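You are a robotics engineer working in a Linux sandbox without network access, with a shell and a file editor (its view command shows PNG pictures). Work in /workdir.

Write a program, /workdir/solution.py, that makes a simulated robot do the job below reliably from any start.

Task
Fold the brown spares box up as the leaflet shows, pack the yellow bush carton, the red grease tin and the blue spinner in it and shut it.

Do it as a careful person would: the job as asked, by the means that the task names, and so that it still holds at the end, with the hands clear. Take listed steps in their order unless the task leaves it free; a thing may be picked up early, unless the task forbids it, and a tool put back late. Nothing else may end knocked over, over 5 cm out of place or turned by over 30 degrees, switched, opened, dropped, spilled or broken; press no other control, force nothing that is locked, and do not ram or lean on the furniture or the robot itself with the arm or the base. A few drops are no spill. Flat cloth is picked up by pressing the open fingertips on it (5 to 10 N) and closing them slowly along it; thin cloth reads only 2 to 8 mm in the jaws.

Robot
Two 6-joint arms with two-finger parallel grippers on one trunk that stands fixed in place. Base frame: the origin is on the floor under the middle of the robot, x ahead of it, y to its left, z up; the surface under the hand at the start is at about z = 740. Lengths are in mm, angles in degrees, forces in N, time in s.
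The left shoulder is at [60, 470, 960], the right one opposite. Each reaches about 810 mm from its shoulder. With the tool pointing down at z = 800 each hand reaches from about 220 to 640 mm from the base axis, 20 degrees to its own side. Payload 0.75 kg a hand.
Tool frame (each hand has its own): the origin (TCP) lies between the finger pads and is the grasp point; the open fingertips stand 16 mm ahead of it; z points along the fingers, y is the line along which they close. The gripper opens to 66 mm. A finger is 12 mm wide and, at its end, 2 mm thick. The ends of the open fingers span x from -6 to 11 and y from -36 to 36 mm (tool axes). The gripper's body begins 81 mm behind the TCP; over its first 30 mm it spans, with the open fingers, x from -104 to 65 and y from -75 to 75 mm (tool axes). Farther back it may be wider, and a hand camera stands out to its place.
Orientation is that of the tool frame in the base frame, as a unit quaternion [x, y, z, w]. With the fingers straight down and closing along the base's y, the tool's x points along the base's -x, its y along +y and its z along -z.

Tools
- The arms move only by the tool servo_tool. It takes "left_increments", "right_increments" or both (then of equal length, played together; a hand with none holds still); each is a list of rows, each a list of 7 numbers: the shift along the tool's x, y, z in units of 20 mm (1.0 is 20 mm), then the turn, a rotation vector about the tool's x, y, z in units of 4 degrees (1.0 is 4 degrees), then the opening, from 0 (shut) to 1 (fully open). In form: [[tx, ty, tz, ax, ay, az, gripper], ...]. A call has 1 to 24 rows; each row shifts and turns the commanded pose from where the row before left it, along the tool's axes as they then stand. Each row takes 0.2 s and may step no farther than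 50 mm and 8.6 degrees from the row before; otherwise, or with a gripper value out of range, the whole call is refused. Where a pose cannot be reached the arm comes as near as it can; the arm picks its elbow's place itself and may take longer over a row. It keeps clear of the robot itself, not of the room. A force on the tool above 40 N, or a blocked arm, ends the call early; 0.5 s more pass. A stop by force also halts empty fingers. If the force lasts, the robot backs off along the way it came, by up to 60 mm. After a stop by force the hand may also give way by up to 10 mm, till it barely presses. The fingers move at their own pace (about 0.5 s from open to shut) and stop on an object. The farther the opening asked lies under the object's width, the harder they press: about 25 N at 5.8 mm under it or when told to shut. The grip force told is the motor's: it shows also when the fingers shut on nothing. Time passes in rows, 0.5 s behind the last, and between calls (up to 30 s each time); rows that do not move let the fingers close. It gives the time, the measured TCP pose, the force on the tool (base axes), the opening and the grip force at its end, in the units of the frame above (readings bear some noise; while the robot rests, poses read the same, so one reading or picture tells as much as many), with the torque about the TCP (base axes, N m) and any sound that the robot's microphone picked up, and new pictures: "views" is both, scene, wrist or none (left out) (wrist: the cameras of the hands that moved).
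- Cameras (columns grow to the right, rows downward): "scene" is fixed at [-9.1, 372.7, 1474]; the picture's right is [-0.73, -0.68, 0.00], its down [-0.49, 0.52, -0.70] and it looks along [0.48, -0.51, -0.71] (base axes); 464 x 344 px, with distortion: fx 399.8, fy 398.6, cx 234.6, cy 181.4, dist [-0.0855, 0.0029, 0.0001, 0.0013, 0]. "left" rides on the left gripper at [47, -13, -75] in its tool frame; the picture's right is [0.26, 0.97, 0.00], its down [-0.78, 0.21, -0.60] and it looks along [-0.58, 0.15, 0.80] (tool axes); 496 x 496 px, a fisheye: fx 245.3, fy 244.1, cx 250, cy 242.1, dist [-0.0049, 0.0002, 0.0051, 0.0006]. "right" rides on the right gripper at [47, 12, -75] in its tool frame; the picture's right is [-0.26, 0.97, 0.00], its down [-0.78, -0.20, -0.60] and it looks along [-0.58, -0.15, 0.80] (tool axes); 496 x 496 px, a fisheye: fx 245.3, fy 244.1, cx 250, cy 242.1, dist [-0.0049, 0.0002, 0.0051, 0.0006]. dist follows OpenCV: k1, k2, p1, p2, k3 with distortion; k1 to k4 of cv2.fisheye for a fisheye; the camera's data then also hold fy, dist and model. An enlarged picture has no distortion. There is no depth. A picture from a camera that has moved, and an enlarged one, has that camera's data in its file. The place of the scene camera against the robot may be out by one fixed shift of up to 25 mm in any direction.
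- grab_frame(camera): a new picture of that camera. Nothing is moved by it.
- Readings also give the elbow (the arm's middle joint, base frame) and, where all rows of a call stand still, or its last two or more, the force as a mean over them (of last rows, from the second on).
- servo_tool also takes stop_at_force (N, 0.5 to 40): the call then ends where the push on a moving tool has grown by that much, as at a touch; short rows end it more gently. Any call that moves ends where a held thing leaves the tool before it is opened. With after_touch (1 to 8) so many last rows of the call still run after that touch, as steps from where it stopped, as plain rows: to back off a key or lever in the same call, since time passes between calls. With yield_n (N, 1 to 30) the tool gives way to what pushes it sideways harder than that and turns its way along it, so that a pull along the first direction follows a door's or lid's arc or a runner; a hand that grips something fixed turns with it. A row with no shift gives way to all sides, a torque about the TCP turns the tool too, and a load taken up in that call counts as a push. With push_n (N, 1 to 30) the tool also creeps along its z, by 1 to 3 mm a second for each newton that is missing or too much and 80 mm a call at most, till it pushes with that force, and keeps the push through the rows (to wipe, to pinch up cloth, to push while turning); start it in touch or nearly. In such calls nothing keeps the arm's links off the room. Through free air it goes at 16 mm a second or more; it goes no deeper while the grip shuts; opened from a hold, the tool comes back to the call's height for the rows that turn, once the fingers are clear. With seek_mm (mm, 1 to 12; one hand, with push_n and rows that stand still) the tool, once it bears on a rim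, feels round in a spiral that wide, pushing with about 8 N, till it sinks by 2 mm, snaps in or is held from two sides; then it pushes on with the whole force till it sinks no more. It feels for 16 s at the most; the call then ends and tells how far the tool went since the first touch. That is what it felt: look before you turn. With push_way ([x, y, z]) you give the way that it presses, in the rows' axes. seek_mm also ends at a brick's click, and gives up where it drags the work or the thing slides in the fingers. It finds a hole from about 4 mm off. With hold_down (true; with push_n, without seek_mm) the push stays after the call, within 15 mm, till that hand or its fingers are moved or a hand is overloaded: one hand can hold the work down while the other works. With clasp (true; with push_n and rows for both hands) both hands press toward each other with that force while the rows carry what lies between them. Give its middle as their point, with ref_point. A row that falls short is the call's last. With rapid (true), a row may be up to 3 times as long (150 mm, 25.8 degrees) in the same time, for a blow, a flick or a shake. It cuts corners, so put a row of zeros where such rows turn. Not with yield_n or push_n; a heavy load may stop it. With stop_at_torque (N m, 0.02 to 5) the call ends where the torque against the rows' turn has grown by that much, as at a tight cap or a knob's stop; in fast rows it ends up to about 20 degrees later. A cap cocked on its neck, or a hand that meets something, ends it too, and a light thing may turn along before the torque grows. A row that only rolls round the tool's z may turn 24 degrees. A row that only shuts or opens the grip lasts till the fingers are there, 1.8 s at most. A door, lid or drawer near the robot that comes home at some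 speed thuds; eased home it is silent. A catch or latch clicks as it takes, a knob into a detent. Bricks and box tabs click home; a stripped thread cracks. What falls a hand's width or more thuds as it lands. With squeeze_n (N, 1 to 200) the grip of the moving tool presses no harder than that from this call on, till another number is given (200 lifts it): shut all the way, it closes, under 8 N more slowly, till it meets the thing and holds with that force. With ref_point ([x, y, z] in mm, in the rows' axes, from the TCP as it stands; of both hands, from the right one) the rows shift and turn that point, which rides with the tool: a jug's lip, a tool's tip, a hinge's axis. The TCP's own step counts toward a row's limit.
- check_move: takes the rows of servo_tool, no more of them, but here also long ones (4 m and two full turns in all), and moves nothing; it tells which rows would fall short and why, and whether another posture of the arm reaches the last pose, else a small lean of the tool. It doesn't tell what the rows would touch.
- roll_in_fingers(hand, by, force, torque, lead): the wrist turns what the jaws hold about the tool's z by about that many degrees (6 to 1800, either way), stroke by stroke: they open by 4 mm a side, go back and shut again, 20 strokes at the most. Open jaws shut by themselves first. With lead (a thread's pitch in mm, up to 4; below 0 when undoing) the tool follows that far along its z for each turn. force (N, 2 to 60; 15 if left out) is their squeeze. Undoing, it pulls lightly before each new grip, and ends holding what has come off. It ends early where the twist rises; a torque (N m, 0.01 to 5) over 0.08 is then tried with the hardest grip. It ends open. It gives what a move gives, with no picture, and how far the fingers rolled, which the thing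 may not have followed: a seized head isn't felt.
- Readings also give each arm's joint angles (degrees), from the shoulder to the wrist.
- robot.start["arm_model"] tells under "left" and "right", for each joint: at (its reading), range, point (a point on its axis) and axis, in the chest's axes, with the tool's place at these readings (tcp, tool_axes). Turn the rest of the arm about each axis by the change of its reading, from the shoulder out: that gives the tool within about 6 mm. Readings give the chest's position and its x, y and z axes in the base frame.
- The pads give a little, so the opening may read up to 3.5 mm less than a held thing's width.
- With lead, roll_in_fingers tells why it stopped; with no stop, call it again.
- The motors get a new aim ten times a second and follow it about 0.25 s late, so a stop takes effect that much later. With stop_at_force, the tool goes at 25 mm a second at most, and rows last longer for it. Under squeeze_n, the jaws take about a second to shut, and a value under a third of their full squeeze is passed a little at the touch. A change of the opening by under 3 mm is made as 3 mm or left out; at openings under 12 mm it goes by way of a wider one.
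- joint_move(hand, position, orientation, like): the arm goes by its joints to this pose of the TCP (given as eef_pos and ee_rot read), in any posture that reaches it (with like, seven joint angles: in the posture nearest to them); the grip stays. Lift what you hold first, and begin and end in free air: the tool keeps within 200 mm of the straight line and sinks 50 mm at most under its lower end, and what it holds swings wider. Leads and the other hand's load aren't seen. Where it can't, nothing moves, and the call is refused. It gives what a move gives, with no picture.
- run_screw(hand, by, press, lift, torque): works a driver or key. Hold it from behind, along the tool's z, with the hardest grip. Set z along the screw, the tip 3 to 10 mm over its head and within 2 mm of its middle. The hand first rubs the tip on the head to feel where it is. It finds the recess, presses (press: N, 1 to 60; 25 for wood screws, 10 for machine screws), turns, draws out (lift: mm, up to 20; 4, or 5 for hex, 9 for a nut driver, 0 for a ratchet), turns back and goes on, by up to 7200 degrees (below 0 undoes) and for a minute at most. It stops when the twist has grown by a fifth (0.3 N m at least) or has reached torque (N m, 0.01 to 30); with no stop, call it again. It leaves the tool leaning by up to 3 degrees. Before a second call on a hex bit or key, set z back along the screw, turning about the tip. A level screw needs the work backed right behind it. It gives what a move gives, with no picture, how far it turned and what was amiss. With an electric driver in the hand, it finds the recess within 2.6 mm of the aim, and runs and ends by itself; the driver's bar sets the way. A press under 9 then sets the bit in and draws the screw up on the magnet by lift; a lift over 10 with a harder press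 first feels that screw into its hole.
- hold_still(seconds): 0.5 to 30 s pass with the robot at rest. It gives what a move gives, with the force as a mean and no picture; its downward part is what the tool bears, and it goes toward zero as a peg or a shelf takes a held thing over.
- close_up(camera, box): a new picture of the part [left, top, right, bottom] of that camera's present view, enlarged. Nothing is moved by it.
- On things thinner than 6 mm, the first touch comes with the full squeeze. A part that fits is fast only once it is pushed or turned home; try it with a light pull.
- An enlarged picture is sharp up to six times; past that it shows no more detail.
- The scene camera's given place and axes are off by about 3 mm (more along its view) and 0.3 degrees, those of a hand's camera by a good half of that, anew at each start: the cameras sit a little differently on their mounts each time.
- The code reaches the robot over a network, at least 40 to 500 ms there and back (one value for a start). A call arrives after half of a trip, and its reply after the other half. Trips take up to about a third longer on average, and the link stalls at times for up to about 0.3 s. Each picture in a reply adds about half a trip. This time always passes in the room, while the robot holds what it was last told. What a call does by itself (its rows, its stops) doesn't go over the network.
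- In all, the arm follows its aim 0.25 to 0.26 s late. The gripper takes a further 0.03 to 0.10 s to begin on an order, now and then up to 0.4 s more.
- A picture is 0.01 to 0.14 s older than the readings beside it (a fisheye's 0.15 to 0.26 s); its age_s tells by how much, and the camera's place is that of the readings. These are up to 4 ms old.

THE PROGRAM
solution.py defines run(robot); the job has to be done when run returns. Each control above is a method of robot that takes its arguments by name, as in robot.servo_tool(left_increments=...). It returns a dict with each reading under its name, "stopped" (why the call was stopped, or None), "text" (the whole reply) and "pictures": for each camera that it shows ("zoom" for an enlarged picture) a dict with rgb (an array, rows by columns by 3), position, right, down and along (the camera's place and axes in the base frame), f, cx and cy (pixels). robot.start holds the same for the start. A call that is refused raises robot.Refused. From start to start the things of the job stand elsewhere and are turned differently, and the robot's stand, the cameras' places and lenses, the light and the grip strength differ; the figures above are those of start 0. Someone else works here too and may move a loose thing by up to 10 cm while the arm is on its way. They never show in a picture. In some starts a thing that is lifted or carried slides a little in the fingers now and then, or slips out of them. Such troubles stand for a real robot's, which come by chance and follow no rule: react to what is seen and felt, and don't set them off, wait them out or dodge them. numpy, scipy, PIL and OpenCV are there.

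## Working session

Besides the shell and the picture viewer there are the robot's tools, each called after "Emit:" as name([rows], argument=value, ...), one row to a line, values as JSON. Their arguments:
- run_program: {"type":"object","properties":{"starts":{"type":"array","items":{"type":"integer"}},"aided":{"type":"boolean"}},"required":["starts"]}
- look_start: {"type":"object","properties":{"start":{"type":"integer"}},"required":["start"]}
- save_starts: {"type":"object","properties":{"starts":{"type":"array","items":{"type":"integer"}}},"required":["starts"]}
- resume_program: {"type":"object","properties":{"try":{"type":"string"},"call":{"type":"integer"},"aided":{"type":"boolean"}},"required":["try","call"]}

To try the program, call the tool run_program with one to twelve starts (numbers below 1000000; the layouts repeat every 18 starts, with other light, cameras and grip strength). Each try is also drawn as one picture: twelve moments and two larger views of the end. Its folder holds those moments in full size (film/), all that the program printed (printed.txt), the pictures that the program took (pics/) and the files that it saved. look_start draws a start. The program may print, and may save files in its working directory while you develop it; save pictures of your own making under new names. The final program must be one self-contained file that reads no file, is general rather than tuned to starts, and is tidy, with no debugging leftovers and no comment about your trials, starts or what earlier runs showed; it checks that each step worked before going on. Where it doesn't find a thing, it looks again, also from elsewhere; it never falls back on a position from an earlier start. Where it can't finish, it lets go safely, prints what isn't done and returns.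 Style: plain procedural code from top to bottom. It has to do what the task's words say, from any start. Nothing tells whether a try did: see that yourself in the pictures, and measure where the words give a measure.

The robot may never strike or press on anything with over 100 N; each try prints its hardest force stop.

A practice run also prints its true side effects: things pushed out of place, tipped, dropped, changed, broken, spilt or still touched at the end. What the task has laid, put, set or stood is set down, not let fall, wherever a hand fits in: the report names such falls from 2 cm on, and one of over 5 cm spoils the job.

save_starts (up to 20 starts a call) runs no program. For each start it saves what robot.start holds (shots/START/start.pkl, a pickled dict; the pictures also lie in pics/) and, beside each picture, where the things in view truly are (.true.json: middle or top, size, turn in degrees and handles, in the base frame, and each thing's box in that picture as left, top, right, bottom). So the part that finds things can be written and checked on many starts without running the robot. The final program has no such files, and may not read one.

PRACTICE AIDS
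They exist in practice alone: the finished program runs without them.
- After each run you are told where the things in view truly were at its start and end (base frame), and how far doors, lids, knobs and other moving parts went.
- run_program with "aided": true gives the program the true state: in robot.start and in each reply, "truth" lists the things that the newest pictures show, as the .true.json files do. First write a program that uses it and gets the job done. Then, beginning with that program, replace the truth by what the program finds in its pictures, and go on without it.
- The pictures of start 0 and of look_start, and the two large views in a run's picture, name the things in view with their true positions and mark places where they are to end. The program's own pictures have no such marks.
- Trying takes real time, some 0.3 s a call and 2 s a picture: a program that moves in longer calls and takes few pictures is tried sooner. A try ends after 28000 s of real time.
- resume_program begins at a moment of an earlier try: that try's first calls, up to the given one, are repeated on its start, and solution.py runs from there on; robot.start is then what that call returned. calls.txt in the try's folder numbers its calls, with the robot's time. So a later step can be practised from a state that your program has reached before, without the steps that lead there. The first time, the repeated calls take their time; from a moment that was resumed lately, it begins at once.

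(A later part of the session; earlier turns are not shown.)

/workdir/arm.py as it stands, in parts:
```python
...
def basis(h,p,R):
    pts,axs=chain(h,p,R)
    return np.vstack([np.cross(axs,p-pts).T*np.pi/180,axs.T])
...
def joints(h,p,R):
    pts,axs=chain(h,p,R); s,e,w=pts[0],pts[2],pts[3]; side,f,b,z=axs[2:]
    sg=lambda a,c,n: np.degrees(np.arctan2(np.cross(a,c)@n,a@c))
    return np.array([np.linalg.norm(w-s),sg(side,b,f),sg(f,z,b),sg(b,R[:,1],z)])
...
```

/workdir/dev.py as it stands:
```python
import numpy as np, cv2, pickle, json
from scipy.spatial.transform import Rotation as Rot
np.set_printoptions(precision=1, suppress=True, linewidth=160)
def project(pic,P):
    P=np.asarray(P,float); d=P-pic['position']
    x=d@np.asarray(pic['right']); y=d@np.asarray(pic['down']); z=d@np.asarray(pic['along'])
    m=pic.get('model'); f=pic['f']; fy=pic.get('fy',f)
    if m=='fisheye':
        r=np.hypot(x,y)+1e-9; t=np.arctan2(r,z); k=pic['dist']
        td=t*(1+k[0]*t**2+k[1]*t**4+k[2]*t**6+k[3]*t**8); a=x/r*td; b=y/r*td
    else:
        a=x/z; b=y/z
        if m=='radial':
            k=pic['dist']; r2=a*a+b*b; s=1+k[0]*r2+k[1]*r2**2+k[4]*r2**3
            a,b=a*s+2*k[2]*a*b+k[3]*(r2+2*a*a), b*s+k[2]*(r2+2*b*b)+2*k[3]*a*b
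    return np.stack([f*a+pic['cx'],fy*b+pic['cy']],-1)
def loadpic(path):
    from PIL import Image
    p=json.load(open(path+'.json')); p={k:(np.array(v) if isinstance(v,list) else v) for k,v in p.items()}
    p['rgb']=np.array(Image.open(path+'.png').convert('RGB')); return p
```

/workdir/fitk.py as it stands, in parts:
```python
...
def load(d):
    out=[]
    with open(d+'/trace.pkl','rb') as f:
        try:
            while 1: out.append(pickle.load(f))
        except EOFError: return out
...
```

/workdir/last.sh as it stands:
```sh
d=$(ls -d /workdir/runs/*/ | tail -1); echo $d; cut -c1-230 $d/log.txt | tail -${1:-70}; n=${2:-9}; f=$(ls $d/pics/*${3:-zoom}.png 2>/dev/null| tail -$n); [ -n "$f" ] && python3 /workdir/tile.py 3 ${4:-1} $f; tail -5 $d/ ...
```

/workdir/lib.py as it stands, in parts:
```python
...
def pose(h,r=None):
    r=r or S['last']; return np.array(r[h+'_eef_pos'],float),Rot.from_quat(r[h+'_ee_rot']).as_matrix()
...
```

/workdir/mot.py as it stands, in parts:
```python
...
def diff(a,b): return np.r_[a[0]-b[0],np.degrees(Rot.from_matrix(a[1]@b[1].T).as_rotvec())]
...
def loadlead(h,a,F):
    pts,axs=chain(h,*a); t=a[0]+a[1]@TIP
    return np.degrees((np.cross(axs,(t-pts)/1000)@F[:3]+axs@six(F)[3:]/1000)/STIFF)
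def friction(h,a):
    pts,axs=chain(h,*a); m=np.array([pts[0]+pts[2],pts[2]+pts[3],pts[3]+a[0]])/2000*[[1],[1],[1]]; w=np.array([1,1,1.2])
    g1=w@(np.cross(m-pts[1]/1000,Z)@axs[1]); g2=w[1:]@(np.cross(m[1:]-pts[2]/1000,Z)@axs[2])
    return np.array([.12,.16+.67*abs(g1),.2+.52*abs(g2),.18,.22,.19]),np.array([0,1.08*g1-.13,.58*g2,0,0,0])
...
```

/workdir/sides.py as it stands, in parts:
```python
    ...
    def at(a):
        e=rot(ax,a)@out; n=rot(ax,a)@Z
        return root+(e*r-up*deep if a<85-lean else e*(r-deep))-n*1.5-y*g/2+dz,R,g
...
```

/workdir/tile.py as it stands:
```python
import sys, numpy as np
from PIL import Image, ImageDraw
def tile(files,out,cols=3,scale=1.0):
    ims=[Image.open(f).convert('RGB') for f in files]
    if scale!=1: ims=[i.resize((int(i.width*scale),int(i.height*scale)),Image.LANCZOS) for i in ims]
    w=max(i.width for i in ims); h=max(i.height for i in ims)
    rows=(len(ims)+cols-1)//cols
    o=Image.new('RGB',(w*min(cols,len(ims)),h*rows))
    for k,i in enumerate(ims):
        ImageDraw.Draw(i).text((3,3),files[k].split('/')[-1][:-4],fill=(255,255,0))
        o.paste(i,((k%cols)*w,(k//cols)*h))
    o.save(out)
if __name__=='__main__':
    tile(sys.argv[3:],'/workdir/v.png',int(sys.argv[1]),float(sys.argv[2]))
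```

Emit:
resume_program(try="033_start11", call=135, aided=true)

```text
start 11: the program crashed; ended at 380 s after 42 calls; force stops 0; side effects: spares box is still touched; picture: runs/035_start11/film.png
truly, at the start (base frame, mm): brown spares box middle [402.0, -103.0, 749.0], turned -180.0 degrees; yellow bush carton middle [435.0, 186.0, 758.0], turned -17.0 degrees; brown spares box inside top [402.0, -105.0, 751.0], turned -180.0 degrees; red grease tin middle [329.0, 254.0, 755.0], turned -84.0 degrees; blue spinner middle [360.0, 171.0, 758.0], turned -111.0 degrees; brown spares box right side middle [295.0, -103.0, 749.0], turned to -0.0 degrees (shut 90.0, open 0.0); black work board middle [402.0, -150.0, 744.0], turned -90.0 degrees; brown spares box right front ear middle [295.0, 9.0, 749.0], turned to -0.0 degrees (shut 90.0, open 0.0); brown spares box front wall middle [402.0, 9.0, 749.0], turned to -0.0 degrees (shut 90.0, open 0.0); brown spares box right back ear middle [295.0, -215.0, 749.0], turned to 0.0 degrees (shut 90.0, open 0.0); brown spares box back wall middle [402.0, -216.0, 749.0], turned to -0.0 degrees (shut 90.0, open 0.0); brown spares box wall top middle [402.0, 38.0, 749.0], turned to 0.0 degrees (shut 90.0, open 0.0); brown spares box left side middle [509.0, -103.0, 749.0], turned to -0.0 degrees (shut 90.0, open 0.0); brown spares box inner wall middle [402.0, 66.0, 749.0], turned to 0.0 degrees (shut 90.0, open 0.0); brown spares box left front ear middle [509.0, 9.0, 749.0], turned to -0.0 degrees (shut 90.0, open 0.0); purple plug middle [493.0, 341.0, 746.0], turned 90.0 degrees
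truly, at the end (base frame, mm): brown spares box middle [396.0, -9.0, 749.0], turned 179.0 degrees; yellow bush carton middle [296.0, 446.0, 750.0], turned -90.0 degrees; brown spares box inside top [396.0, -10.0, 751.0], turned 179.0 degrees; red grease tin middle [299.0, 371.0, 750.0], turned -81.0 degrees; blue spinner middle [298.0, 288.0, 750.0], turned -110.0 degrees; brown spares box left back ear middle [502.0, -121.0, 749.0], turned to 0.0 degrees (shut 90.0, open 0.0); brown spares box front wall middle [397.0, 104.0, 749.0], turned to 0.1 degrees (shut 90.0, open 0.0); brown spares box left side middle [503.0, -10.0, 749.0], turned to 0.0 degrees (shut 90.0, open 0.0); brown spares box right side middle [312.0, -8.0, 775.0], turned to 85.2 degrees (shut 90.0, open 0.0); brown spares box right front ear middle [309.0, 104.0, 775.0], turned to -7.2 degrees (shut 90.0, open 0.0); brown spares box back wall middle [395.0, -121.0, 749.0], turned to 0.0 degrees (shut 90.0, open 0.0); brown spares box wall top middle [397.0, 132.0, 749.0], turned to 0.0 degrees (shut 90.0, open 0.0); black work board middle [403.0, -150.0, 744.0], turned -90.0 degrees; brown spares box inner wall middle [397.0, 161.0, 750.0], turned to -0.0 degrees (shut 90.0, open 0.0); brown spares box left front ear middle [504.0, 103.0, 749.0], turned to 0.0 degrees (shut 90.0, open 0.0); brown spares box left lid wing middle [491.0, -232.0, 749.0], turned to 0.0 degrees (shut 90.0, open 0.0)
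truly, parts that move: brown spares box right side turns from 90 (shut) to 0 (open) degrees: -0 at the start, -0 to 142.9 on the way, 85.2 at the end; brown spares box right front ear turns from 90 (shut) to 0 (open) degrees: -0 at the start, -19 to -0 on the way, -7.2 at the end; brown spares box front wall turns from 90 (shut) to 0 (open) degrees: -0 at the start, -0 to 0.1 on the way, 0.1 at the end; brown spares box right back ear turns from 90 (shut) to 0 (open) degrees: 0 at the start, -19 to 0 on the way, -7.2 at the end; brown spares box back wall turns from 90 (shut) to 0 (open) degrees: -0 at the start, -0 to -0 on the way, 0 at the end; brown spares box wall top turns from 90 (shut) to 0 (open) degrees: 0 at the start, 0 to 0 on the way, 0 at the end; brown spares box left side turns from 90 (shut) to 0 (open) degrees: -0 at the start, -0 to 0.1 on the way, 0 at the end; brown spares box inner wall turns from 90 (shut) to 0 (open) degrees: 0 at the start, 0 to 0 on the way, -0 at the end
Traceback (most recent call last):
  File "solution.py", line 9, in run
    crack('right',(81.5,-55),X,50.8,-90,pitch=22); mark(); need(now('sF')>10,'flat'); boxtruth()
    ~~~~~^^^^^^^^^^^^^^^^^^^^^^^^^^^^^^^^^^^^^^^^
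  File "/workdir/sides.py", line 19, in crack
    along(h,[(*pose_(l,d*cos(l)+np.sqrt(r*r-(d*sin(l+2))**2)-.5,inner),0,down*k(l)+at(rot(ax,l)@out*g/2,rot(ax,l)@(Z*np.interp(l,[-2,12,25],[0,7,3])-out*side*k(l)))) for l in L],rest=0,squeeze_n=q); sg(h,'lean')
    ~~~~~^^^^^^^^^^^^^^^^^^^^^^^^^^^^^^^^^^^^^^^^^^^^^^^^^^^^^^^^^^^^^^^^^^^^^^^^^^^^^^^^^^^^^^^^^^^^^^^^^^^^^^^^^^^^^^^^^^^^^^^^^^^^^^^^^^^^^^^^^^^^^^^^^^^^^^^^^^^^^^^^^^^^^^^^^^^^^^^^^^^^^^^^^^^^
  File "/workdir/mot.py", line 42, in along
    def along(h,ws,**o): return move(**{h:ws},**o)
                                ~~~~^^^^^^^^^^^^^^
  File "/workdir/mot.py", line 40, in move
    return play(out,step=49,turn=8.5,**kw)
  File "/workdir/lib.py", line 61, in play
    if G.get('strict',1) and (r['stopped'] and 'left the tool' not in r['text'] and 'stop_at_force' not in o or 'out of reach' in r['text']): raise RuntimeError('fault')
                                                                                                                                              ^^^^^^^^^^^^^^^^^^^^^^^^^^^
RuntimeError: fault
```

```bash
cd /workdir && ./last.sh 60 3
```

```text
/workdir/runs/035_start11/
138 down r [-105.2  -46.1    1.5] err [-0.6 -1.1  0.2] [-0.3  0.1  0.4] F [ 3.  3. 15.] g 66.0 0.0 | box[-0. -0.  0.] y-1 t0 
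   outer tip low by 1.753910386073888
139 pinch r [-103.3  -47.1    1.2] err [-0.6 -1.2 -0.3] [-0.5 -0.3  0.5] F [-6.  1. 18.] g 59.7 11.3 | box[-0. -0.  0.] y-1 t0 
140 lean r [-101.1  -47.3    9.6] err [ 0.9 -0.4 -0.5] [-1.3 -2.   1. ] F [-16.  -8.  21.] g 58.6 12.4 | box[-0. -0.  0.] y-1 t0 sN=19
141 lean r [-93.7 -47.6  20.6] err [ 0.9 -0.7 -0.4] [-1.1 -3.   2.1] F [-4.  2. 24.] g 55.4 10.1 | box[ 1. -0.  0.] y-1 t0 sN=49
142 open r [-99.1 -46.2  30.6] err [-1.5  1.5  3.5] [ 0.4  0.2 -0.5] F [12. 12. -7.] g 66.0 0.0 | box[ 1. -0.  0.] y-1 t0 sN=21
143 off r [-95.6 -47.1  83.2] err [-1.9  0.6  2.6] [ 0.1  0.1 -0. ] F [ 7. 12. -2.] g 66.0 0.0 | box[ 1. -0.  0.] y-1 t0 sN=21
== mark 143 
147 beside r [-105.5  -45.2    6.8] err [-0.  -0.2 -0.1] [-0.1  0.  -0. ] F [0. 2. 4.] g 60.0 0.0 | box[0. 0. 0.] y-1 t0 sN=21
149 fold r [-86.6 -43.6  26.3] err [0.8 1.4 1.1] [-0.2 -1.1  1.1] F [-4.  0. -8.] g 60.9 1.9 | box[0. 0. 0.] y-1 t0 sN=47
150 fold r [-65.8 -45.1  40.2] err [-0.8 -0.1  1.1] [-0.2 -0.4  0.5] F [-11. -13.   1.] g 60.7 1.7 | box[ 1. -1.  0.] y0 t0 sN=74
151 fold r [-37.9 -43.8  39.1] err [-1.9  1.2  1.1] [-0.3 -0.1  0.6] F [-11. -10.   4.] g 60.7 1.6 | box[ 1. -1.  0.] y0 t0 sN=110
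152 fold r [-20.8 -43.3  28.4] err [-1.9  1.7  4.1] [-0.3 -0.1  0.8] F [-7. -7. 11.] g 61.0 2.9 | box[ 1. -1.  0.] y0 t0 eNB=-8 eNF=-8 sN=139
153 fold r [-19.2 -44.   26.6] err [-0.3  1.   2.3] [ 0.4  0.3 -0.5] F [-2.  0. 10.] g 60.7 1.7 | box[ 2. -1.  0.] y0 t0 eNB=-16 eNF=-16 sN=142
154 held r [-18.7 -44.4  26.4] err [0.2 0.6 2.1] [ 0.4  0.2 -1. ] F [-3. -2. 10.] g 60.4 0.7 | box[ 2. -1.  0.] y0 t0 eNB=-19 eNF=-19 sN=143
155 off r [-69.6 -42.7  83.9] err [-0.4  2.3  1.3] [-0.  -0.1 -0.3] F [ 1.  1. -8.] g 60.0 0.0 | box[ 2. -1.  0.] y0 t0 eNB=-7 eNF=-7 sN=85
== mark 156 
164 hold l [-34.1  50.2   2.2] err [ 0.1  0.1 -0.2] [ 0.2 -0.6 -0.8] F [-4.  3. 18.] g 0.0 18.8 | box[-0.  0.  0.] y0 t0 eNB=-7 eNF=-7 sN=85
== mark 164 
171 down r [104.4 -54.9   3. ] err [-0.3  0.1  0.5] [-1.8 -1.3  0.4] F [ 7.  8. 22.] g 63.2 0.3 | box[-0.  0.  0.] y0 t0 eNF=-7 sN=85
   outer tip low by 0.505196186199039
   outer tip low by 0.26176234428190687
   outer tip low by -0.06278138001121215
175 pinch r [101.6 -56.7   3.2] err [ 0.  -1.5  1. ] [-1.9 -1.1  0.8] F [20. 15. 13.] g 57.0 12.3 | box[-0.  0.  0.] y0 t0 eNF=-7 sN=85
176 lean r [ 77.2 -58.3   5.2] err [-23.1  -1.4  -5.7] [-3.3  2.2  3.4] F [ 3. -2. 12.] g 12.1 0.4 | box[-0. -1.  0.] y-1 t0 eNF=-7 sN=85
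   >> 177 right hand out of reach, approached as far as the arm can: row 6 (row 6: joint 6 at its end (1 is at the shoulder); short by 4.0 mm and 3.0 degrees)
    return play(out,step=49,turn=8.5,**kw)
  File "/workdir/lib.py", line 61, in play
    if G.get('strict',1) and (r['stopped'] and 'left the tool' not in r['text'] and 'stop_at_force' not in o or 'out of reach' in r['text']): raise RuntimeError('fault')
                                                                                                                                              ^^^^^^^^^^^^^^^^^^^^^^^^^^^
RuntimeError: fault
```

```bash
cd /workdir && cat > fr4.py <<'E'
from sides import *
np.set_printoptions(precision=2)
S.update(pickle.load(open('/workdir/runs/015_start11/state_25.pkl','rb')))
def get(run,n):
    f=open(f'runs/{run}_start11/trace.pkl','rb')
    while 1:
        r=pickle.load(f)
        if r[0]==n: return r
for run,n,h,F in(('035',138,'right',at(X*32,-26*Z)),('035',171,'right',at(-X*32,-26*Z)),('035',173,'right',at(-X*32,-26*Z)),('035',164,'left',-20*Z),('033',135,'left',-20*Z),('034',137,'right',-24*Z),('034',155,'right',-24*Z),('032',139,'right',at(X*32,-22*Z))):
    _,ps,cmd,last=get(run,n); a=pose(h,last); e=np.linalg.solve(basis(h,*a),diff(cmd[h],a)); b,sag=friction(h,a)
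    print(run,n,h[0],'lead',e-sag,'ff',loadlead(h,a,six(F)),'q',np.array(last[h+'_joint angles'])[[0,1,3,4,5,6]].round(),joints(h,*a).round(),'F',last[h+'_ft_force'],'T',last[h+'_torque'])
E
python3 fr4.py
```

```text
035 138 r lead [0.15 2.53 1.75 0.41 0.53 0.48] ff [0.   1.64 1.22 0.61 1.23 0.35] q [ 60.  36.  97.   5.  39. 147.] [445.   5.  39. 147.] F [3.4, 3.1, 15.1] T [0.38, -0.76, 0.04]
035 171 r lead [-1.06  3.06  1.27 -2.29  0.15 -2.48] ff [ 0.    1.9   1.32 -4.62  0.15 -0.86] q [ 36.  55.  60.  22.  54. 115.] [552.  22.  54. 115.] F [6.8, 7.8, 21.9] T [0.15, 1.12, -0.13]
035 173 r lead [-1.09  3.67  1.76 -1.75  0.87 -2.64] ff [ 0.    1.9   1.32 -4.55  0.19 -0.87] q [ 36.  55.  61.  21.  53. 115.] [550.  21.  53. 115.] F [15.0, 13.6, 24.4] T [-0.04, 1.05, 0.05]
035 164 l lead [ 0.33  2.31  0.71  1.2  -0.26  0.49] ff [0.   1.31 0.97 2.68 0.12 0.1 ] q [45. 39. 96. 45. 32.  8.] [447. -45.  32.  -8.] F [-3.5, 2.7, 17.6] T [-0.17, 0.13, 0.1]
033 135 l lead [ 0.09  2.7   0.68  1.22 -0.65  0.66] ff [ 0.    1.42  1.04  3.75 -0.08  0.11] q [37. 47. 82. 47. 41.  1.] [495. -47.  41.  -1.] F [-5.4, 4.4, 20.9] T [-0.13, 0.38, -0.04]
034 137 r lead [ 0.03  2.46  1.   -0.4  -0.54 -0.12] ff [ 0.    1.64  1.12 -0.29  0.08  0.  ] q [ 51.  50.  68.   1.  62. 141.] [532.   1.  62. 141.] F [3.7, 3.2, 20.2] T [-0.18, 0.88, 0.12]
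034 155 r lead [-0.41  2.54  1.35 -0.63  0.03 -1.52] ff [ 0.    1.63  1.21 -2.25  0.92 -0.  ] q [ 46.  42.  88.  22.  38. 120.] [477.  22.  38. 121.] F [-1.4, -0.5, 17.8] T [0.08, 0.45, -0.14]
032 139 r lead [ 0.13  2.34  1.5   1.02  0.02 -0.38] ff [0.   1.38 0.98 1.15 0.47 0.02] q [ 62.  40.  89.  -1.  50. 153.] [472.  -1.  50. 153.] F [3.0, 3.2, 17.3] T [-0.05, -0.85, 0.17]
```

```bash
cd /workdir; ls; wc -l *.py; cat lib.py arm.py
```

```text
__pycache__
arm.py
cal.py
dev.py
fitb.py
fitk.py
fitk2.py
fold.py
fr.py
fr2.py
fr3.py
fr4.py
kin.py
last.sh
lib.py
m0.png
m1.png
model.py
mont.py
mot.py
pics
rect.png
rect.py
reg.py
runs
shots
sides.py
solution.py
stage.py
start0
t1.py
tile.py
top.py
tr.py
v.png
   91 arm.py
   53 cal.py
   20 dev.py
   24 fitb.py
   33 fitk.py
   21 fitk2.py
   32 fold.py
   19 fr.py
   18 fr2.py
   15 fr3.py
   11 fr4.py
   29 kin.py
   81 lib.py
   57 model.py
   11 mont.py
   79 mot.py
   15 rect.py
   20 reg.py
   35 sides.py
   10 solution.py
   46 stage.py
   10 t1.py
   14 tile.py
   15 top.py
   11 tr.py
  770 total
import numpy as np, cv2, pickle, json, os
from scipy.spatial.transform import Rotation as Rot
from dev import project
np.set_printoptions(precision=1, suppress=True, linewidth=200)
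S={'cmd':{}, 'grip':{}, 'last':None, 'n':0}
G={}
def log(*a):
    with open('log.txt','a') as f: print(*a,file=f)
def unit(v): v=np.asarray(v,float); return v/np.linalg.norm(v)
def rot(axis,deg): return Rot.from_rotvec(unit(axis)*np.radians(deg)).as_matrix()
X,Y,Z=np.eye(3)
DOWN=np.diag([-1.,1,-1])
def tool(z,y):
    z=unit(z); y=unit(y-z*np.dot(y,z)); return np.column_stack([np.cross(y,z),y,z])
def pose(h,r=None):
    r=r or S['last']; return np.array(r[h+'_eef_pos'],float),Rot.from_quat(r[h+'_ee_rot']).as_matrix()
def force(h): return np.array(S['last'].get(h+'_mean force',S['last'][h+'_ft_force']))
def call(name,**k):
    r=getattr(G['robot'],name)(**k); S['n']+=1
    if 'left_eef_pos' in r: S['last']={a:b for a,b in r.items() if a not in('pictures','truth')}
    G['r']=r
    if r.get('truth'): S['truth']={t['name'].replace('brown spares box ','').replace('brown spares ',''):t for t in r['truth']}
    return r
def mark(tag=''):
    pickle.dump(S,open(f'state_{S["n"]}.pkl','wb')); log('== mark',S['n'],tag)
def begin(robot,resume=None):
    G['robot']=robot
    if resume:
        S.update(pickle.load(open(f'/workdir/runs/{resume[0]}/state_{resume[1]}.pkl','rb')))
    else:
        S['last']={a:b for a,b in robot.start.items() if a not in('pictures','truth')}
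        for h in('left','right'): S['cmd'][h]=pose(h); S['grip'][h]=1.
        if robot.start.get('truth'): S['truth']={t['name'].replace('brown spares box ','').replace('brown spares ',''):t for t in robot.start['truth']}
def interp(a,b,t):
    return a[0]+(b[0]-a[0])*t, a[1]@Rot.from_rotvec(Rot.from_matrix(a[1].T@b[1]).as_rotvec()*t).as_matrix()
def play(paths,step=40,turn=8,**opt):
    """paths: {hand:[(p,R,grip),...]} of equal length, in commanded coordinates"""
    hands=list(paths); cur={h:(*S['cmd'][h],S['grip'][h]) for h in hands}; rows={h:[] for h in hands}; ps={h:[] for h in hands}
    for k in range(len(paths[hands[0]])):
        n=1
        for h in hands:
            a,b=cur[h],paths[h][k]
            n=max(n,int(np.ceil(np.linalg.norm(b[0]-a[0])/step-1e-6)),int(np.ceil(np.degrees(Rot.from_matrix(a[1].T@b[1]).magnitude())/turn-1e-6)))
        for h in hands:
            a,b=cur[h],paths[h][k]; prev=a; g=a[2] if len(b)<3 or b[2] is None else b[2]
            for i in range(1,n+1):
                p,R=interp(a,b,i/n)
                rows[h].append([float(x) for x in np.r_[prev[1].T@(p-prev[0])/20,np.degrees(Rot.from_matrix(prev[1].T@R).as_rotvec())/4,a[2]+(g-a[2])*i/n]])
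                prev=(p,R); ps[h].append((p,R))
            cur[h]=(b[0],b[1],g)
    N=len(rows[hands[0]]); views=opt.pop('views',None)
    for i in range(0,N,24):
        o=dict(opt)
        if views and i+24>=N: o['views']=views
        r=call('servo_tool',**{h+'_increments':rows[h][i:i+24] for h in hands},**o)
        for h in hands:
            j=min(i+24,N)-1; S['cmd'][h]=ps[h][j]; S['grip'][h]=rows[h][j][6]
        with open('trace.pkl','ab') as f: pickle.dump((S['n'],{h:ps[h][i:i+24] for h in hands},dict(S['cmd']),S['last']),f)
        t=r['text'].split('\n'); ex=[l for l in t if not l.startswith(('left_','right_','time','chest','left joints','right joints','stops so far'))]
        if ex: log('   >>',S['n'],' | '.join(ex)[:400])
        if G.get('strict',1) and (r['stopped'] and 'left the tool' not in r['text'] and 'stop_at_force' not in o or 'out of reach' in r['text']): raise RuntimeError('fault')
        if r['stopped']:
            for h in hands: S['cmd'][h]=pose(h)
            return r
    return r
def go(h,p,R=None,g=None,**opt):
    return play({h:[(np.array(p,float),S['cmd'][h][1] if R is None else R,g)]},**opt)
def show(h,tag=''):
    p,R=pose(h); c=S['cmd'][h]
    log(S['n'],tag,h,'p',p,'cmd-p',c[0]-p,'drot',np.degrees(Rot.from_matrix(c[1]@R.T).as_rotvec()),'F',force(h),'gap',S['last'][h+'_finger_gap'],S['last'][h+'_gripper_force'])
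def grab(c):
    r=call('grab_frame',camera=c); return r['pictures'][c]
def zoom(P,half=60,cam='scene'):
    if 'scene' not in S: S['scene']={k:v for k,v in grab('scene').items() if k!='rgb'}
    p=project(S['scene'],P); p=np.clip(p,[half,half*.75],[464-half,344-half*.75])
    return call('close_up',camera='scene',box=[int(p[0]-half),int(p[1]-half*.75),int(p[0]+half),int(p[1]+half*.75)])['pictures']['zoom']
def angles():
    T=S.get('truth',{}); b=T.get('box')
    return (f"box {b['centre']} yaw {b['yaw']} tilt {b['tilt']} " if b else '')+' '.join(f"{k.replace('right','N').replace('left','F').replace(' ','_')}={t['now']:.0f}" for k,t in T.items() if 'now' in t)

def wz(h,box=(130,110,370,290)): return call('close_up',camera=h,box=list(box))['pictures']['zoom']
from lib import *
import cal, model
SHOULDER={'left':np.array([60,470,960.]),'right':np.array([60,-470,960.])}
TIP=np.array([3.5,0,16.])
def chain(h,p,R):
    """joint points and axes for a TCP pose, wrist pitched down"""
    s=SHOULDER[h]; z=R[:,2]; w=p-200*z; d=w-s; rad=unit([d[0],d[1],0]); side=np.cross(Z,rad)
    L=min(np.linalg.norm(d),605.); a=np.arccos((306**2+L*L-300**2)/(2*306*L)); e=s+306*(rot(side,-np.degrees(a))@unit(d))
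    f=unit(w-e); b=unit(np.cross(f,z))
    return np.array([s,s,e,w,w,w]),np.array([Z,side,side,f,b,z])
def basis(h,p,R):
    pts,axs=chain(h,p,R)
    return np.vstack([np.cross(axs,p-pts).T*np.pi/180,axs.T])
def true_of(h,p,R):
    c=S.get('cal',{}).get(h)
    if c is None: return p,R
    x=basis(h,p,R)@c[:6]; return p+x[:3]+c[12:15]+R@S.get('mountk',0*c[6:9]).__mul__(c[6:9]),Rot.from_rotvec(np.radians(x[3:])).as_matrix()@R
def read_of(h,p,R):
    a,B=p,R
    for i in range(4):
        q,Q=true_of(h,a,B); a=a+p-q; B=R@Q.T@B
    return a,B
def tip(h):
    p,R=true_of(h,*pose(h)); return p+R@TIP,R
def cmdtip(h):
    p,R=true_of(h,*S['cmd'][h]); return p+R@TIP,R
def conv(h,w):
    p,R=read_of(h,np.asarray(w[0],float)-w[1]@TIP,w[1]); return (p,R,w[2] if len(w)>2 else None)
def path(h,ws,**o): return play({h:[conv(h,w) for w in ws]},**o)
def both(wl,wr,**o): return play({'left':[conv('left',w) for w in wl],'right':[conv('right',w) for w in wr]},**o)
def mv(h,p,R=None,g=None,**o): return path(h,[(p,cmdtip(h)[1] if R is None else R,g)],**o)
def rel(h,d,g=None,**o): c=cmdtip(h); return mv(h,c[0]+d,c[1],g,**o)
def settle(h,p,R=None,g=None,tol=1.,n=5,**o):
    R=cmdtip(h)[1] if R is None else R
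    mv(h,p,R,g,**o)
    for i in range(n):
        e=p-tip(h)[0]
        if np.linalg.norm(e)<tol: break
        rel(h,e*.9)
def joints(h,p,R):
    pts,axs=chain(h,p,R); s,e,w=pts[0],pts[2],pts[3]; side,f,b,z=axs[2:]
    sg=lambda a,c,n: np.degrees(np.arctan2(np.cross(a,c)@n,a@c))
    return np.array([np.linalg.norm(w-s),sg(side,b,f),sg(f,z,b),sg(b,R[:,1],z)])
def calibrate():
    Rb,tb=cal.boxpose(S['truth']); S['box']=(Rb,tb); S['cal']={}; got={}
    go('left',[230,330,1000],DOWN)
    for h,sg in(('right',1),('left',-1)):
        A=[];b=[]; d=None
        for off,tilt,ax,spin in [((-30,-20,170),0,X,0),((0,0,120),30,X,90),((0,0,110),50,X,0),((-40,0,130),30,-Y,45),((-30,-50,110),25,Y,45)]:
            R=rot(ax*([sg,1,1]),tilt)@rot(Z,spin*sg)@DOWN
            if h=='left': R=rot(X,-15)@R
            p=tb+np.array(off)*[1,sg,1]+([0,70,0] if h=='left' else 0)
            play({h:[(p,R,1),(p,R,1),(p,R,1)]}); pic=grab(h); p,R=pose(h)
            M=np.hstack([basis(h,p,R),np.block([[R,0*R],[0*R,R*.15]]),np.eye(6)[:,:3]*.5]); x0=np.zeros(6) if d is None else M@d
            rg=np.random.default_rng(0); x,a,n,m=max((cal.fit(pic,p,Rb,tb,x0=x0+rg.normal(size=6)*[3,3,3,2.5,2.5,3]*(k>0)) for k in range(6)),key=lambda r:r[1]); W=np.array([1,1,1,3,3,3])
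            if a<.85*n: log('bad fit',a,n); continue
            A.append(M*W[:,None]); b.append(x*W)
            AA=np.vstack(A); bb=np.concatenate(b); d=np.linalg.solve(AA.T@AA+np.eye(15)*.05,AA.T@bb); e=AA@d-bb
        d[12:]*=.5
        got[h]=d; log(h,d,'rms',np.sqrt((e**2).mean()))
        go(h,[330,-250,980] if sg>0 else [200,300,1000],DOWN)
    S['cal']=got
def W(u,v,z=0): return S['box'][1]+S['box'][0]@np.array([u,v,z],float)
def B(p): return S['box'][0].T@(p-S['box'][1])
def WR(R): return S['box'][0]@R
def st(h,tag=''):
    p,R=tip(h); c=cmdtip(h)[0]
    log(S['n'],tag,h[0],'tip',B(p),'cmd-',S['box'][0].T@(c-p),'F',force(h).round(),'gap',S['last'][h+'_finger_gap'],S['last'][h+'_gripper_force'],'|',brief())
SHORT={'right side':'sN','left side':'sF','right front ear':'eNF','left front ear':'eFF','right back ear':'eNB','left back ear':'eFB','front wall':'fw','wall top':'top','inner wall':'in','back wall':'bk','lid':'lid','right lid wing':'wN','left lid wing':'wF','lid flap':'tk'}
def brief():
    T=S.get('truth',{}); b=T.get('box'); s=''
    if b: s=f"box{B(np.array(b['centre'])+[0,0,.5]).round()} y{(b['yaw']%360)-180:.0f} t{b['tilt']} "
    return s+' '.join(f"{SHORT.get(k,k)}={t['now']:.0f}" for k,t in sorted(T.items()) if 'now' in t and abs(t['now'])>=1)

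def arc(h,piv,ax,degs,g=None,**o):
    c=cmdtip(h); off=c[0]-tip(h)[0]; t=tip(h)[0]
    return path(h,[(piv+rot(ax,a)@(t-piv)+off,rot(ax,a)@c[1],g) for a in degs],**o)
def wait(h,s,tag=''):
    call('hold_still',seconds=s); st(h,f'wait{s}'+tag)
def now(n): return S['truth'][{v:k for k,v in SHORT.items()}[n]]['now']
def boxtruth():
    T=S['truth']; b=T['box']; yaw=None
    try:
        A=[];Bv=[]
        for k,uv in(('right side',(-81.5,0)),('left side',(81.5,0)),('front wall',(0,86.5)),('back wall',(0,-86.5))):
            if k in T: A.append(complex(*uv)); Bv.append(complex(*T[k]['pivot'][:2]))
        A.append(0); Bv.append(complex(*b['centre'][:2])); A=np.array(A); Bv=np.array(Bv)
        ys=[np.angle(complex(*T[k]['axis'][:2])/z) for k,z in(('right side',1j),('left side',-1j),('front wall',1),('back wall',-1)) if k in T]
        z=np.exp(1j*np.mean(ys+[np.radians(b['yaw']%360-180)])); t=(Bv-z*A).mean()
        S['box']=(rot(Z,np.degrees(np.angle(z))),np.array([t.real,t.imag,749.5]))
    except Exception as e: log('boxtruth',e)
```

```bash
cd /workdir; cat mot.py sides.py; cat solution.py; cat last.sh
```

```text
from arm import *
BAND=np.array([.1,.55,.42,.25,.25,.25])
STIFF=np.array([100,450,330,25,60,20.])
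def six(F): return np.r_[F,0,0,0][:6]
def at(r,F): return np.r_[F,np.cross(r,F)]
def diff(a,b): return np.r_[a[0]-b[0],np.degrees(Rot.from_matrix(a[1]@b[1].T).as_rotvec())]
def shifted(a,x): return a[0]+x[:3],Rot.from_rotvec(np.radians(x[3:])).as_matrix()@a[1]
def tojoints(h,a,x):
    J=basis(h,*a); Wt=np.array([1,1,1,4,4,4])[:,None]; J=J*Wt
    return np.linalg.solve(J.T@J+np.eye(6)*.05,J.T@(x*Wt[:,0]))
def loadlead(h,a,F):
    pts,axs=chain(h,*a); t=a[0]+a[1]@TIP
    return np.degrees((np.cross(axs,(t-pts)/1000)@F[:3]+axs@six(F)[3:]/1000)/STIFF)
def friction(h,a):
    pts,axs=chain(h,*a); m=np.array([pts[0]+pts[2],pts[2]+pts[3],pts[3]+a[0]])/2000*[[1],[1],[1]]; w=np.array([1,1,1.2])
    g1=w@(np.cross(m-pts[1]/1000,Z)@axs[1]); g2=w[1:]@(np.cross(m[1:]-pts[2]/1000,Z)@axs[2])
    return np.array([.12,.16+.67*abs(g1),.2+.52*abs(g2),.18,.22,.19]),np.array([0,1.08*g1-.13,.58*g2,0,0,0])
def move(step=30,turn=6.5,rest=1,**kw):
    """left=/right= lists of (tip, R, gap mm); load {hand: force that the tip is to exert}"""
    paths={h:kw.pop(h) for h in('left','right') if h in kw}; S.setdefault('load',{'left':np.zeros(3),'right':np.zeros(3)})
    cur={h:(*tip(h),S['grip'][h]*66,six(S['load'][h])) for h in paths}; dense={h:[] for h in paths}
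    for k in range(max(len(p) for p in paths.values())):
        goal={}
        for h in paths:
            w=list(paths[h][min(k,len(paths[h])-1)])+[None]*3; goal[h]=tuple(cur[h][i] if w[i] is None else six(w[i]) if i==3 else w[i] for i in range(4))
        n=max(1,*[int(np.ceil(max(np.linalg.norm(diff(goal[h],cur[h])[:3])/step,np.linalg.norm(diff(goal[h],cur[h])[3:])/turn)-1e-6)) for h in paths])
        for h in paths:
            dense[h]+=[(*interp(cur[h],goal[h],i/n),cur[h][2]+(goal[h][2]-cur[h][2])*i/n,cur[h][3]+(goal[h][3]-cur[h][3])*i/n) for i in range(1,n+1)]; cur[h]=goal[h]
    out={}; clearance(dense)
    for h in paths:
        prev=pose(h); F0=S['load'][h]; S['load'][h]=cur[h][3]
        BAND,sag=friction(h,prev); lead=np.clip(tojoints(h,prev,diff(S['cmd'][h],prev))-loadlead(h,prev,F0)-sag,-BAND-.7,BAND+.7); out[h]=[]
        for t,R,g,F in dense[h]:
            a=read_of(h,t-R@TIP,R); dq=tojoints(h,a,diff(a,prev)); prev=a; BAND,sag=friction(h,a)
            lead=np.where(dq>0,np.maximum(lead,np.minimum(lead+8*dq,BAND)),np.minimum(lead,np.maximum(lead+8*dq,-BAND)))
            lead+=(np.clip(lead,-BAND,BAND)-lead)*np.minimum(abs(dq),1)
            out[h].append((*shifted(a,basis(h,*a)@(lead+sag+loadlead(h,a,F))),g/66))
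        out[h]+=[out[h][-1]]*rest
    S.setdefault('goal',{}).update(cur)
    return play(out,step=49,turn=8.5,**kw)
def to(h,p=None,R=None,g=None,F=None,**o): return move(**{h:[(p,R,g,None if F is None else np.array(F,float))]},**o)
def along(h,ws,**o): return move(**{h:ws},**o)
def fine(h,p,R=None,g=None,tol=.8,n=3,**o):
    to(h,p,R,g,**o); R=S['goal'][h][1]
    for i in range(n):
        if np.linalg.norm(p-tip(h)[0])<tol and np.linalg.norm(diff(tip(h),(p,R))[3:])<tol*.5: break
        to(h,p,R)
def grip(h,g,sq=None,rows=1,**o):
    if sq: o['squeeze_n']=sq
    return play({h:[(*S['cmd'][h],g/66)]*rows},**o)
def gap(h): return S['last'][h+'_finger_gap']
def sg(h,tag=''):
    p,R=tip(h); g=S['goal'][h]; e=diff((p,R),g)
    log(S['n'],tag,h[0],B(p),'err',S['box'][0].T@e[:3],e[3:],'F',force(h).round(),'g',gap(h),S['last'][h+'_gripper_force'],'|',brief())

def home():
    for h,p in(('left',[330,250,1000]),('right',[330,-250,1000])):
        call('joint_move',hand=h,position=p,orientation=[0,1,0,0]); S['cmd'][h]=(np.array(p,float),DOWN)
def look(P=(0,0,0),half=70): return zoom(W(*P),half)
def turn(h,piv,ax,deg,g=None,per=6,**o):
    p,R=tip(h); n=int(np.ceil(abs(deg)/per))
    return along(h,[(piv+rot(ax,a)@(p-piv),rot(ax,a)@R,None) for a in np.linspace(0,deg,n+1)[1:]],**o)

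def hold(h,u,v,R,F=18,z=1.5):
    c=W(u,v,z+abs(R[2,0])*5); to(h,c+Z*70,R,0); fine(h,c+Z*6,R,tol=1.5); to(h,c,R,step=3,F=-5*Z); to(h,F=-F*Z,rest=2); sg(h,'hold')
def _grid(x,y,z,s=12): return np.array(np.meshgrid(*[np.linspace(a,b,int((b-a)/s)+2) for a,b in(x,y,z)])).reshape(3,-1).T
BODY=np.vstack([_grid((-30,30),(-75,75),(-125,-81)),_grid((-112,0),(-25,25),(-150,-84)),_grid((30,65),(-35,35),(-130,-70)),_grid((-35,35),(-35,35),(-230,-125))])
def cloud(t,R,g):
    f=[[x*np.interp(b,[0,62,97],[5,31,31])+3.5*(b<10),s*(g/2+y),16-b] for b in range(0,97,6) for x in(-1,0,1) for s in(-1,1) for y in(b*.087,min(2+b*.45,26))]
    return t-R@TIP+np.vstack([f,BODY])@R.T
def clearance(dense):
    from scipy.spatial import cKDTree
    n=len(next(iter(dense.values()))); m=1e9; lo=1e9; plat=1e9
    for i in range(n):
        c={h:cloud(*(dense[h][i][:3] if h in dense else(*tip(h),gap(h)))) for h in('left','right')}
        m=min(m,cKDTree(c['left']).query(c['right'])[0].min())
        for h in dense:
            b=c[h][-len(BODY):]; lo=min(lo,b[:,2].min()-748); plat=min(plat,np.r_[999,b[b[:,2]<840,0]].min())
    if (m<15 or lo<12 or plat<195) and not G.get('quiet'): log(f'   !! hands {m:.0f} low {lo:.0f} platform-x {plat:.0f}')
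from stage import *
def need(ok,why):
    if not ok: look(); raise RuntimeError(why)
def crack(h,root,out,r,spin,pitch=0,d=9,lean=42,sq=13,Fz=26,side=10):
    R0=across(out,spin,pitch); root=W(*root,0); out=WR(np.array(out,float)); ax=np.cross(out,Z); dz=5*sin(abs(pitch))
    def pose_(l,g,p): return p+rot(ax,l)@out*g/2,rot(ax,l)@R0
    inner=root-out*d+Z*(1.5+dz); g=min(r+d+4.5,66); c,R=pose_(-1.7,g,inner); down=at(-out*g/2,-Fz*Z)
    to(h,c+Z*60,R,g); fine(h,c+Z*4,R,n=4); along(h,[(c,R),(c,R,None,down*.3),(c,R,None,down)],step=2); sg(h,'down')
    for k in range(3):
        p,Q=tip(h); y=Q[:,1]*np.sign(Q[:,1]@out); log('   outer tip low by',-y[2]*g)
        if abs(y[2]*g+1.9)<.4: break
        to(h,c,R)
    g1=r+d-.5; inner=tip(h)[0]-y*g/2
    to(h,pose_(-1.7,g1,inner)[0],R,0,down+six(-out*side*.8),squeeze_n=sq,rest=3); sg(h,'pinch')
    need(abs(gap(h)-g1)<6,'no pinch')
    g1=gap(h); inner=tip(h)[0]-y*g1/2; d=g1-r+.5
    for L,q in((np.arange(1,17,3),sq),(np.linspace(20,lean,6),sq*.7)):
        k=lambda l:np.interp(l,[14,24],[1,.65])
        along(h,[(*pose_(l,d*cos(l)+np.sqrt(r*r-(d*sin(l+2))**2)-.5,inner),0,down*k(l)+at(rot(ax,l)@out*g/2,rot(ax,l)@(Z*np.interp(l,[-2,12,25],[0,7,3])-out*side*k(l)))) for l in L],rest=0,squeeze_n=q); sg(h,'lean')
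    p,R=tip(h); y=rot(ax,lean)@out; w=(66-gap(h))/2; S['grip'][h]=1
    along(h,[(p+y*w,R,66,down*.3),(p+y*w+Z*3,R,66,0*Z)],squeeze_n=200,rest=2); sg(h,'open'); along(h,[(p+y*w-R[:,2]*20+Z*10,R),(p+Z*60,R0)]); sg(h,'off')
def sweep(h,root,out,r,a0,a1,spin,pitch=0,dwell=20,lean=1,g=60):
    R0=across(out,spin,pitch); root=W(*root,0); out=WR(np.array(out,float)); ax=np.cross(out,Z); R=rot(ax,-lean)@R0; y=rot(ax,-lean)@out
    deep=min(11,r*sin(a0)-3); up=rot(ax,-lean-5)@Z; dz=Z*6*sin(abs(pitch))
    def at(a):
        e=rot(ax,a)@out; n=rot(ax,a)@Z
        return root+(e*r-up*deep if a<85-lean else e*(r-deep))-n*1.5-y*g/2+dz,R,g
    c=at(a0)[0]; to(h,c+out*14+Z*25,R,g); fine(h,c+out*7,R,tol=1.2); sg(h,'beside'); to(h,c,R,step=3)
    for A in(np.linspace(a0,45,6),np.linspace(50,75,5),np.linspace(82,115,5),np.linspace(120,a1,6)):
        along(h,[(*at(a),rot(ax,a)@(Z*3.5-out*np.interp(a,[40,70],[6,0]))) for a in A]); sg(h,'fold')
    to(h,*at(a1)); sg(h,'fold')
    call('hold_still',seconds=dwell); sg(h,'held')
    along(h,[(*at(a),0*Z) for a in np.linspace(a1,70,8)]+[(at(70)[0]+Z*45,)]); sg(h,'off')
def release(h):
    to(h,F=0*Z); p,R=tip(h); to(h,p-R[:,2]*25+Z*50)
import sys; sys.path.insert(0,'/workdir')
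from sides import *
def run(robot):
    begin(robot,('033_start11',135))
    crack('right',(-81.5,-45),-X,50.8,-90,pitch=8); mark(); need(now('sN')>10,'flat'); boxtruth()
    sweep('right',(-81.5,-45),-X,50.8,now('sN'),147,-90,pitch=8); look(); mark()
    to('right',W(0,-150,150)); release('left'); boxtruth()
    hold('left',-35,50,WR(rot(X,-30)@DOWN),20); mark()
    crack('right',(81.5,-55),X,50.8,-90,pitch=22); mark(); need(now('sF')>10,'flat'); boxtruth()
    sweep('right',(81.5,-55),X,50.8,now('sF'),147,-90,pitch=22); look(); mark()
d=$(ls -d /workdir/runs/*/ | tail -1); echo $d; cut -c1-230 $d/log.txt | tail -${1:-70}; n=${2:-9}; f=$(ls $d/pics/*${3:-zoom}.png 2>/dev/null| tail -$n); [ -n "$f" ] && python3 /workdir/tile.py 3 ${4:-1} $f; tail -5 $d/printed.txt | cut -c1-300
```

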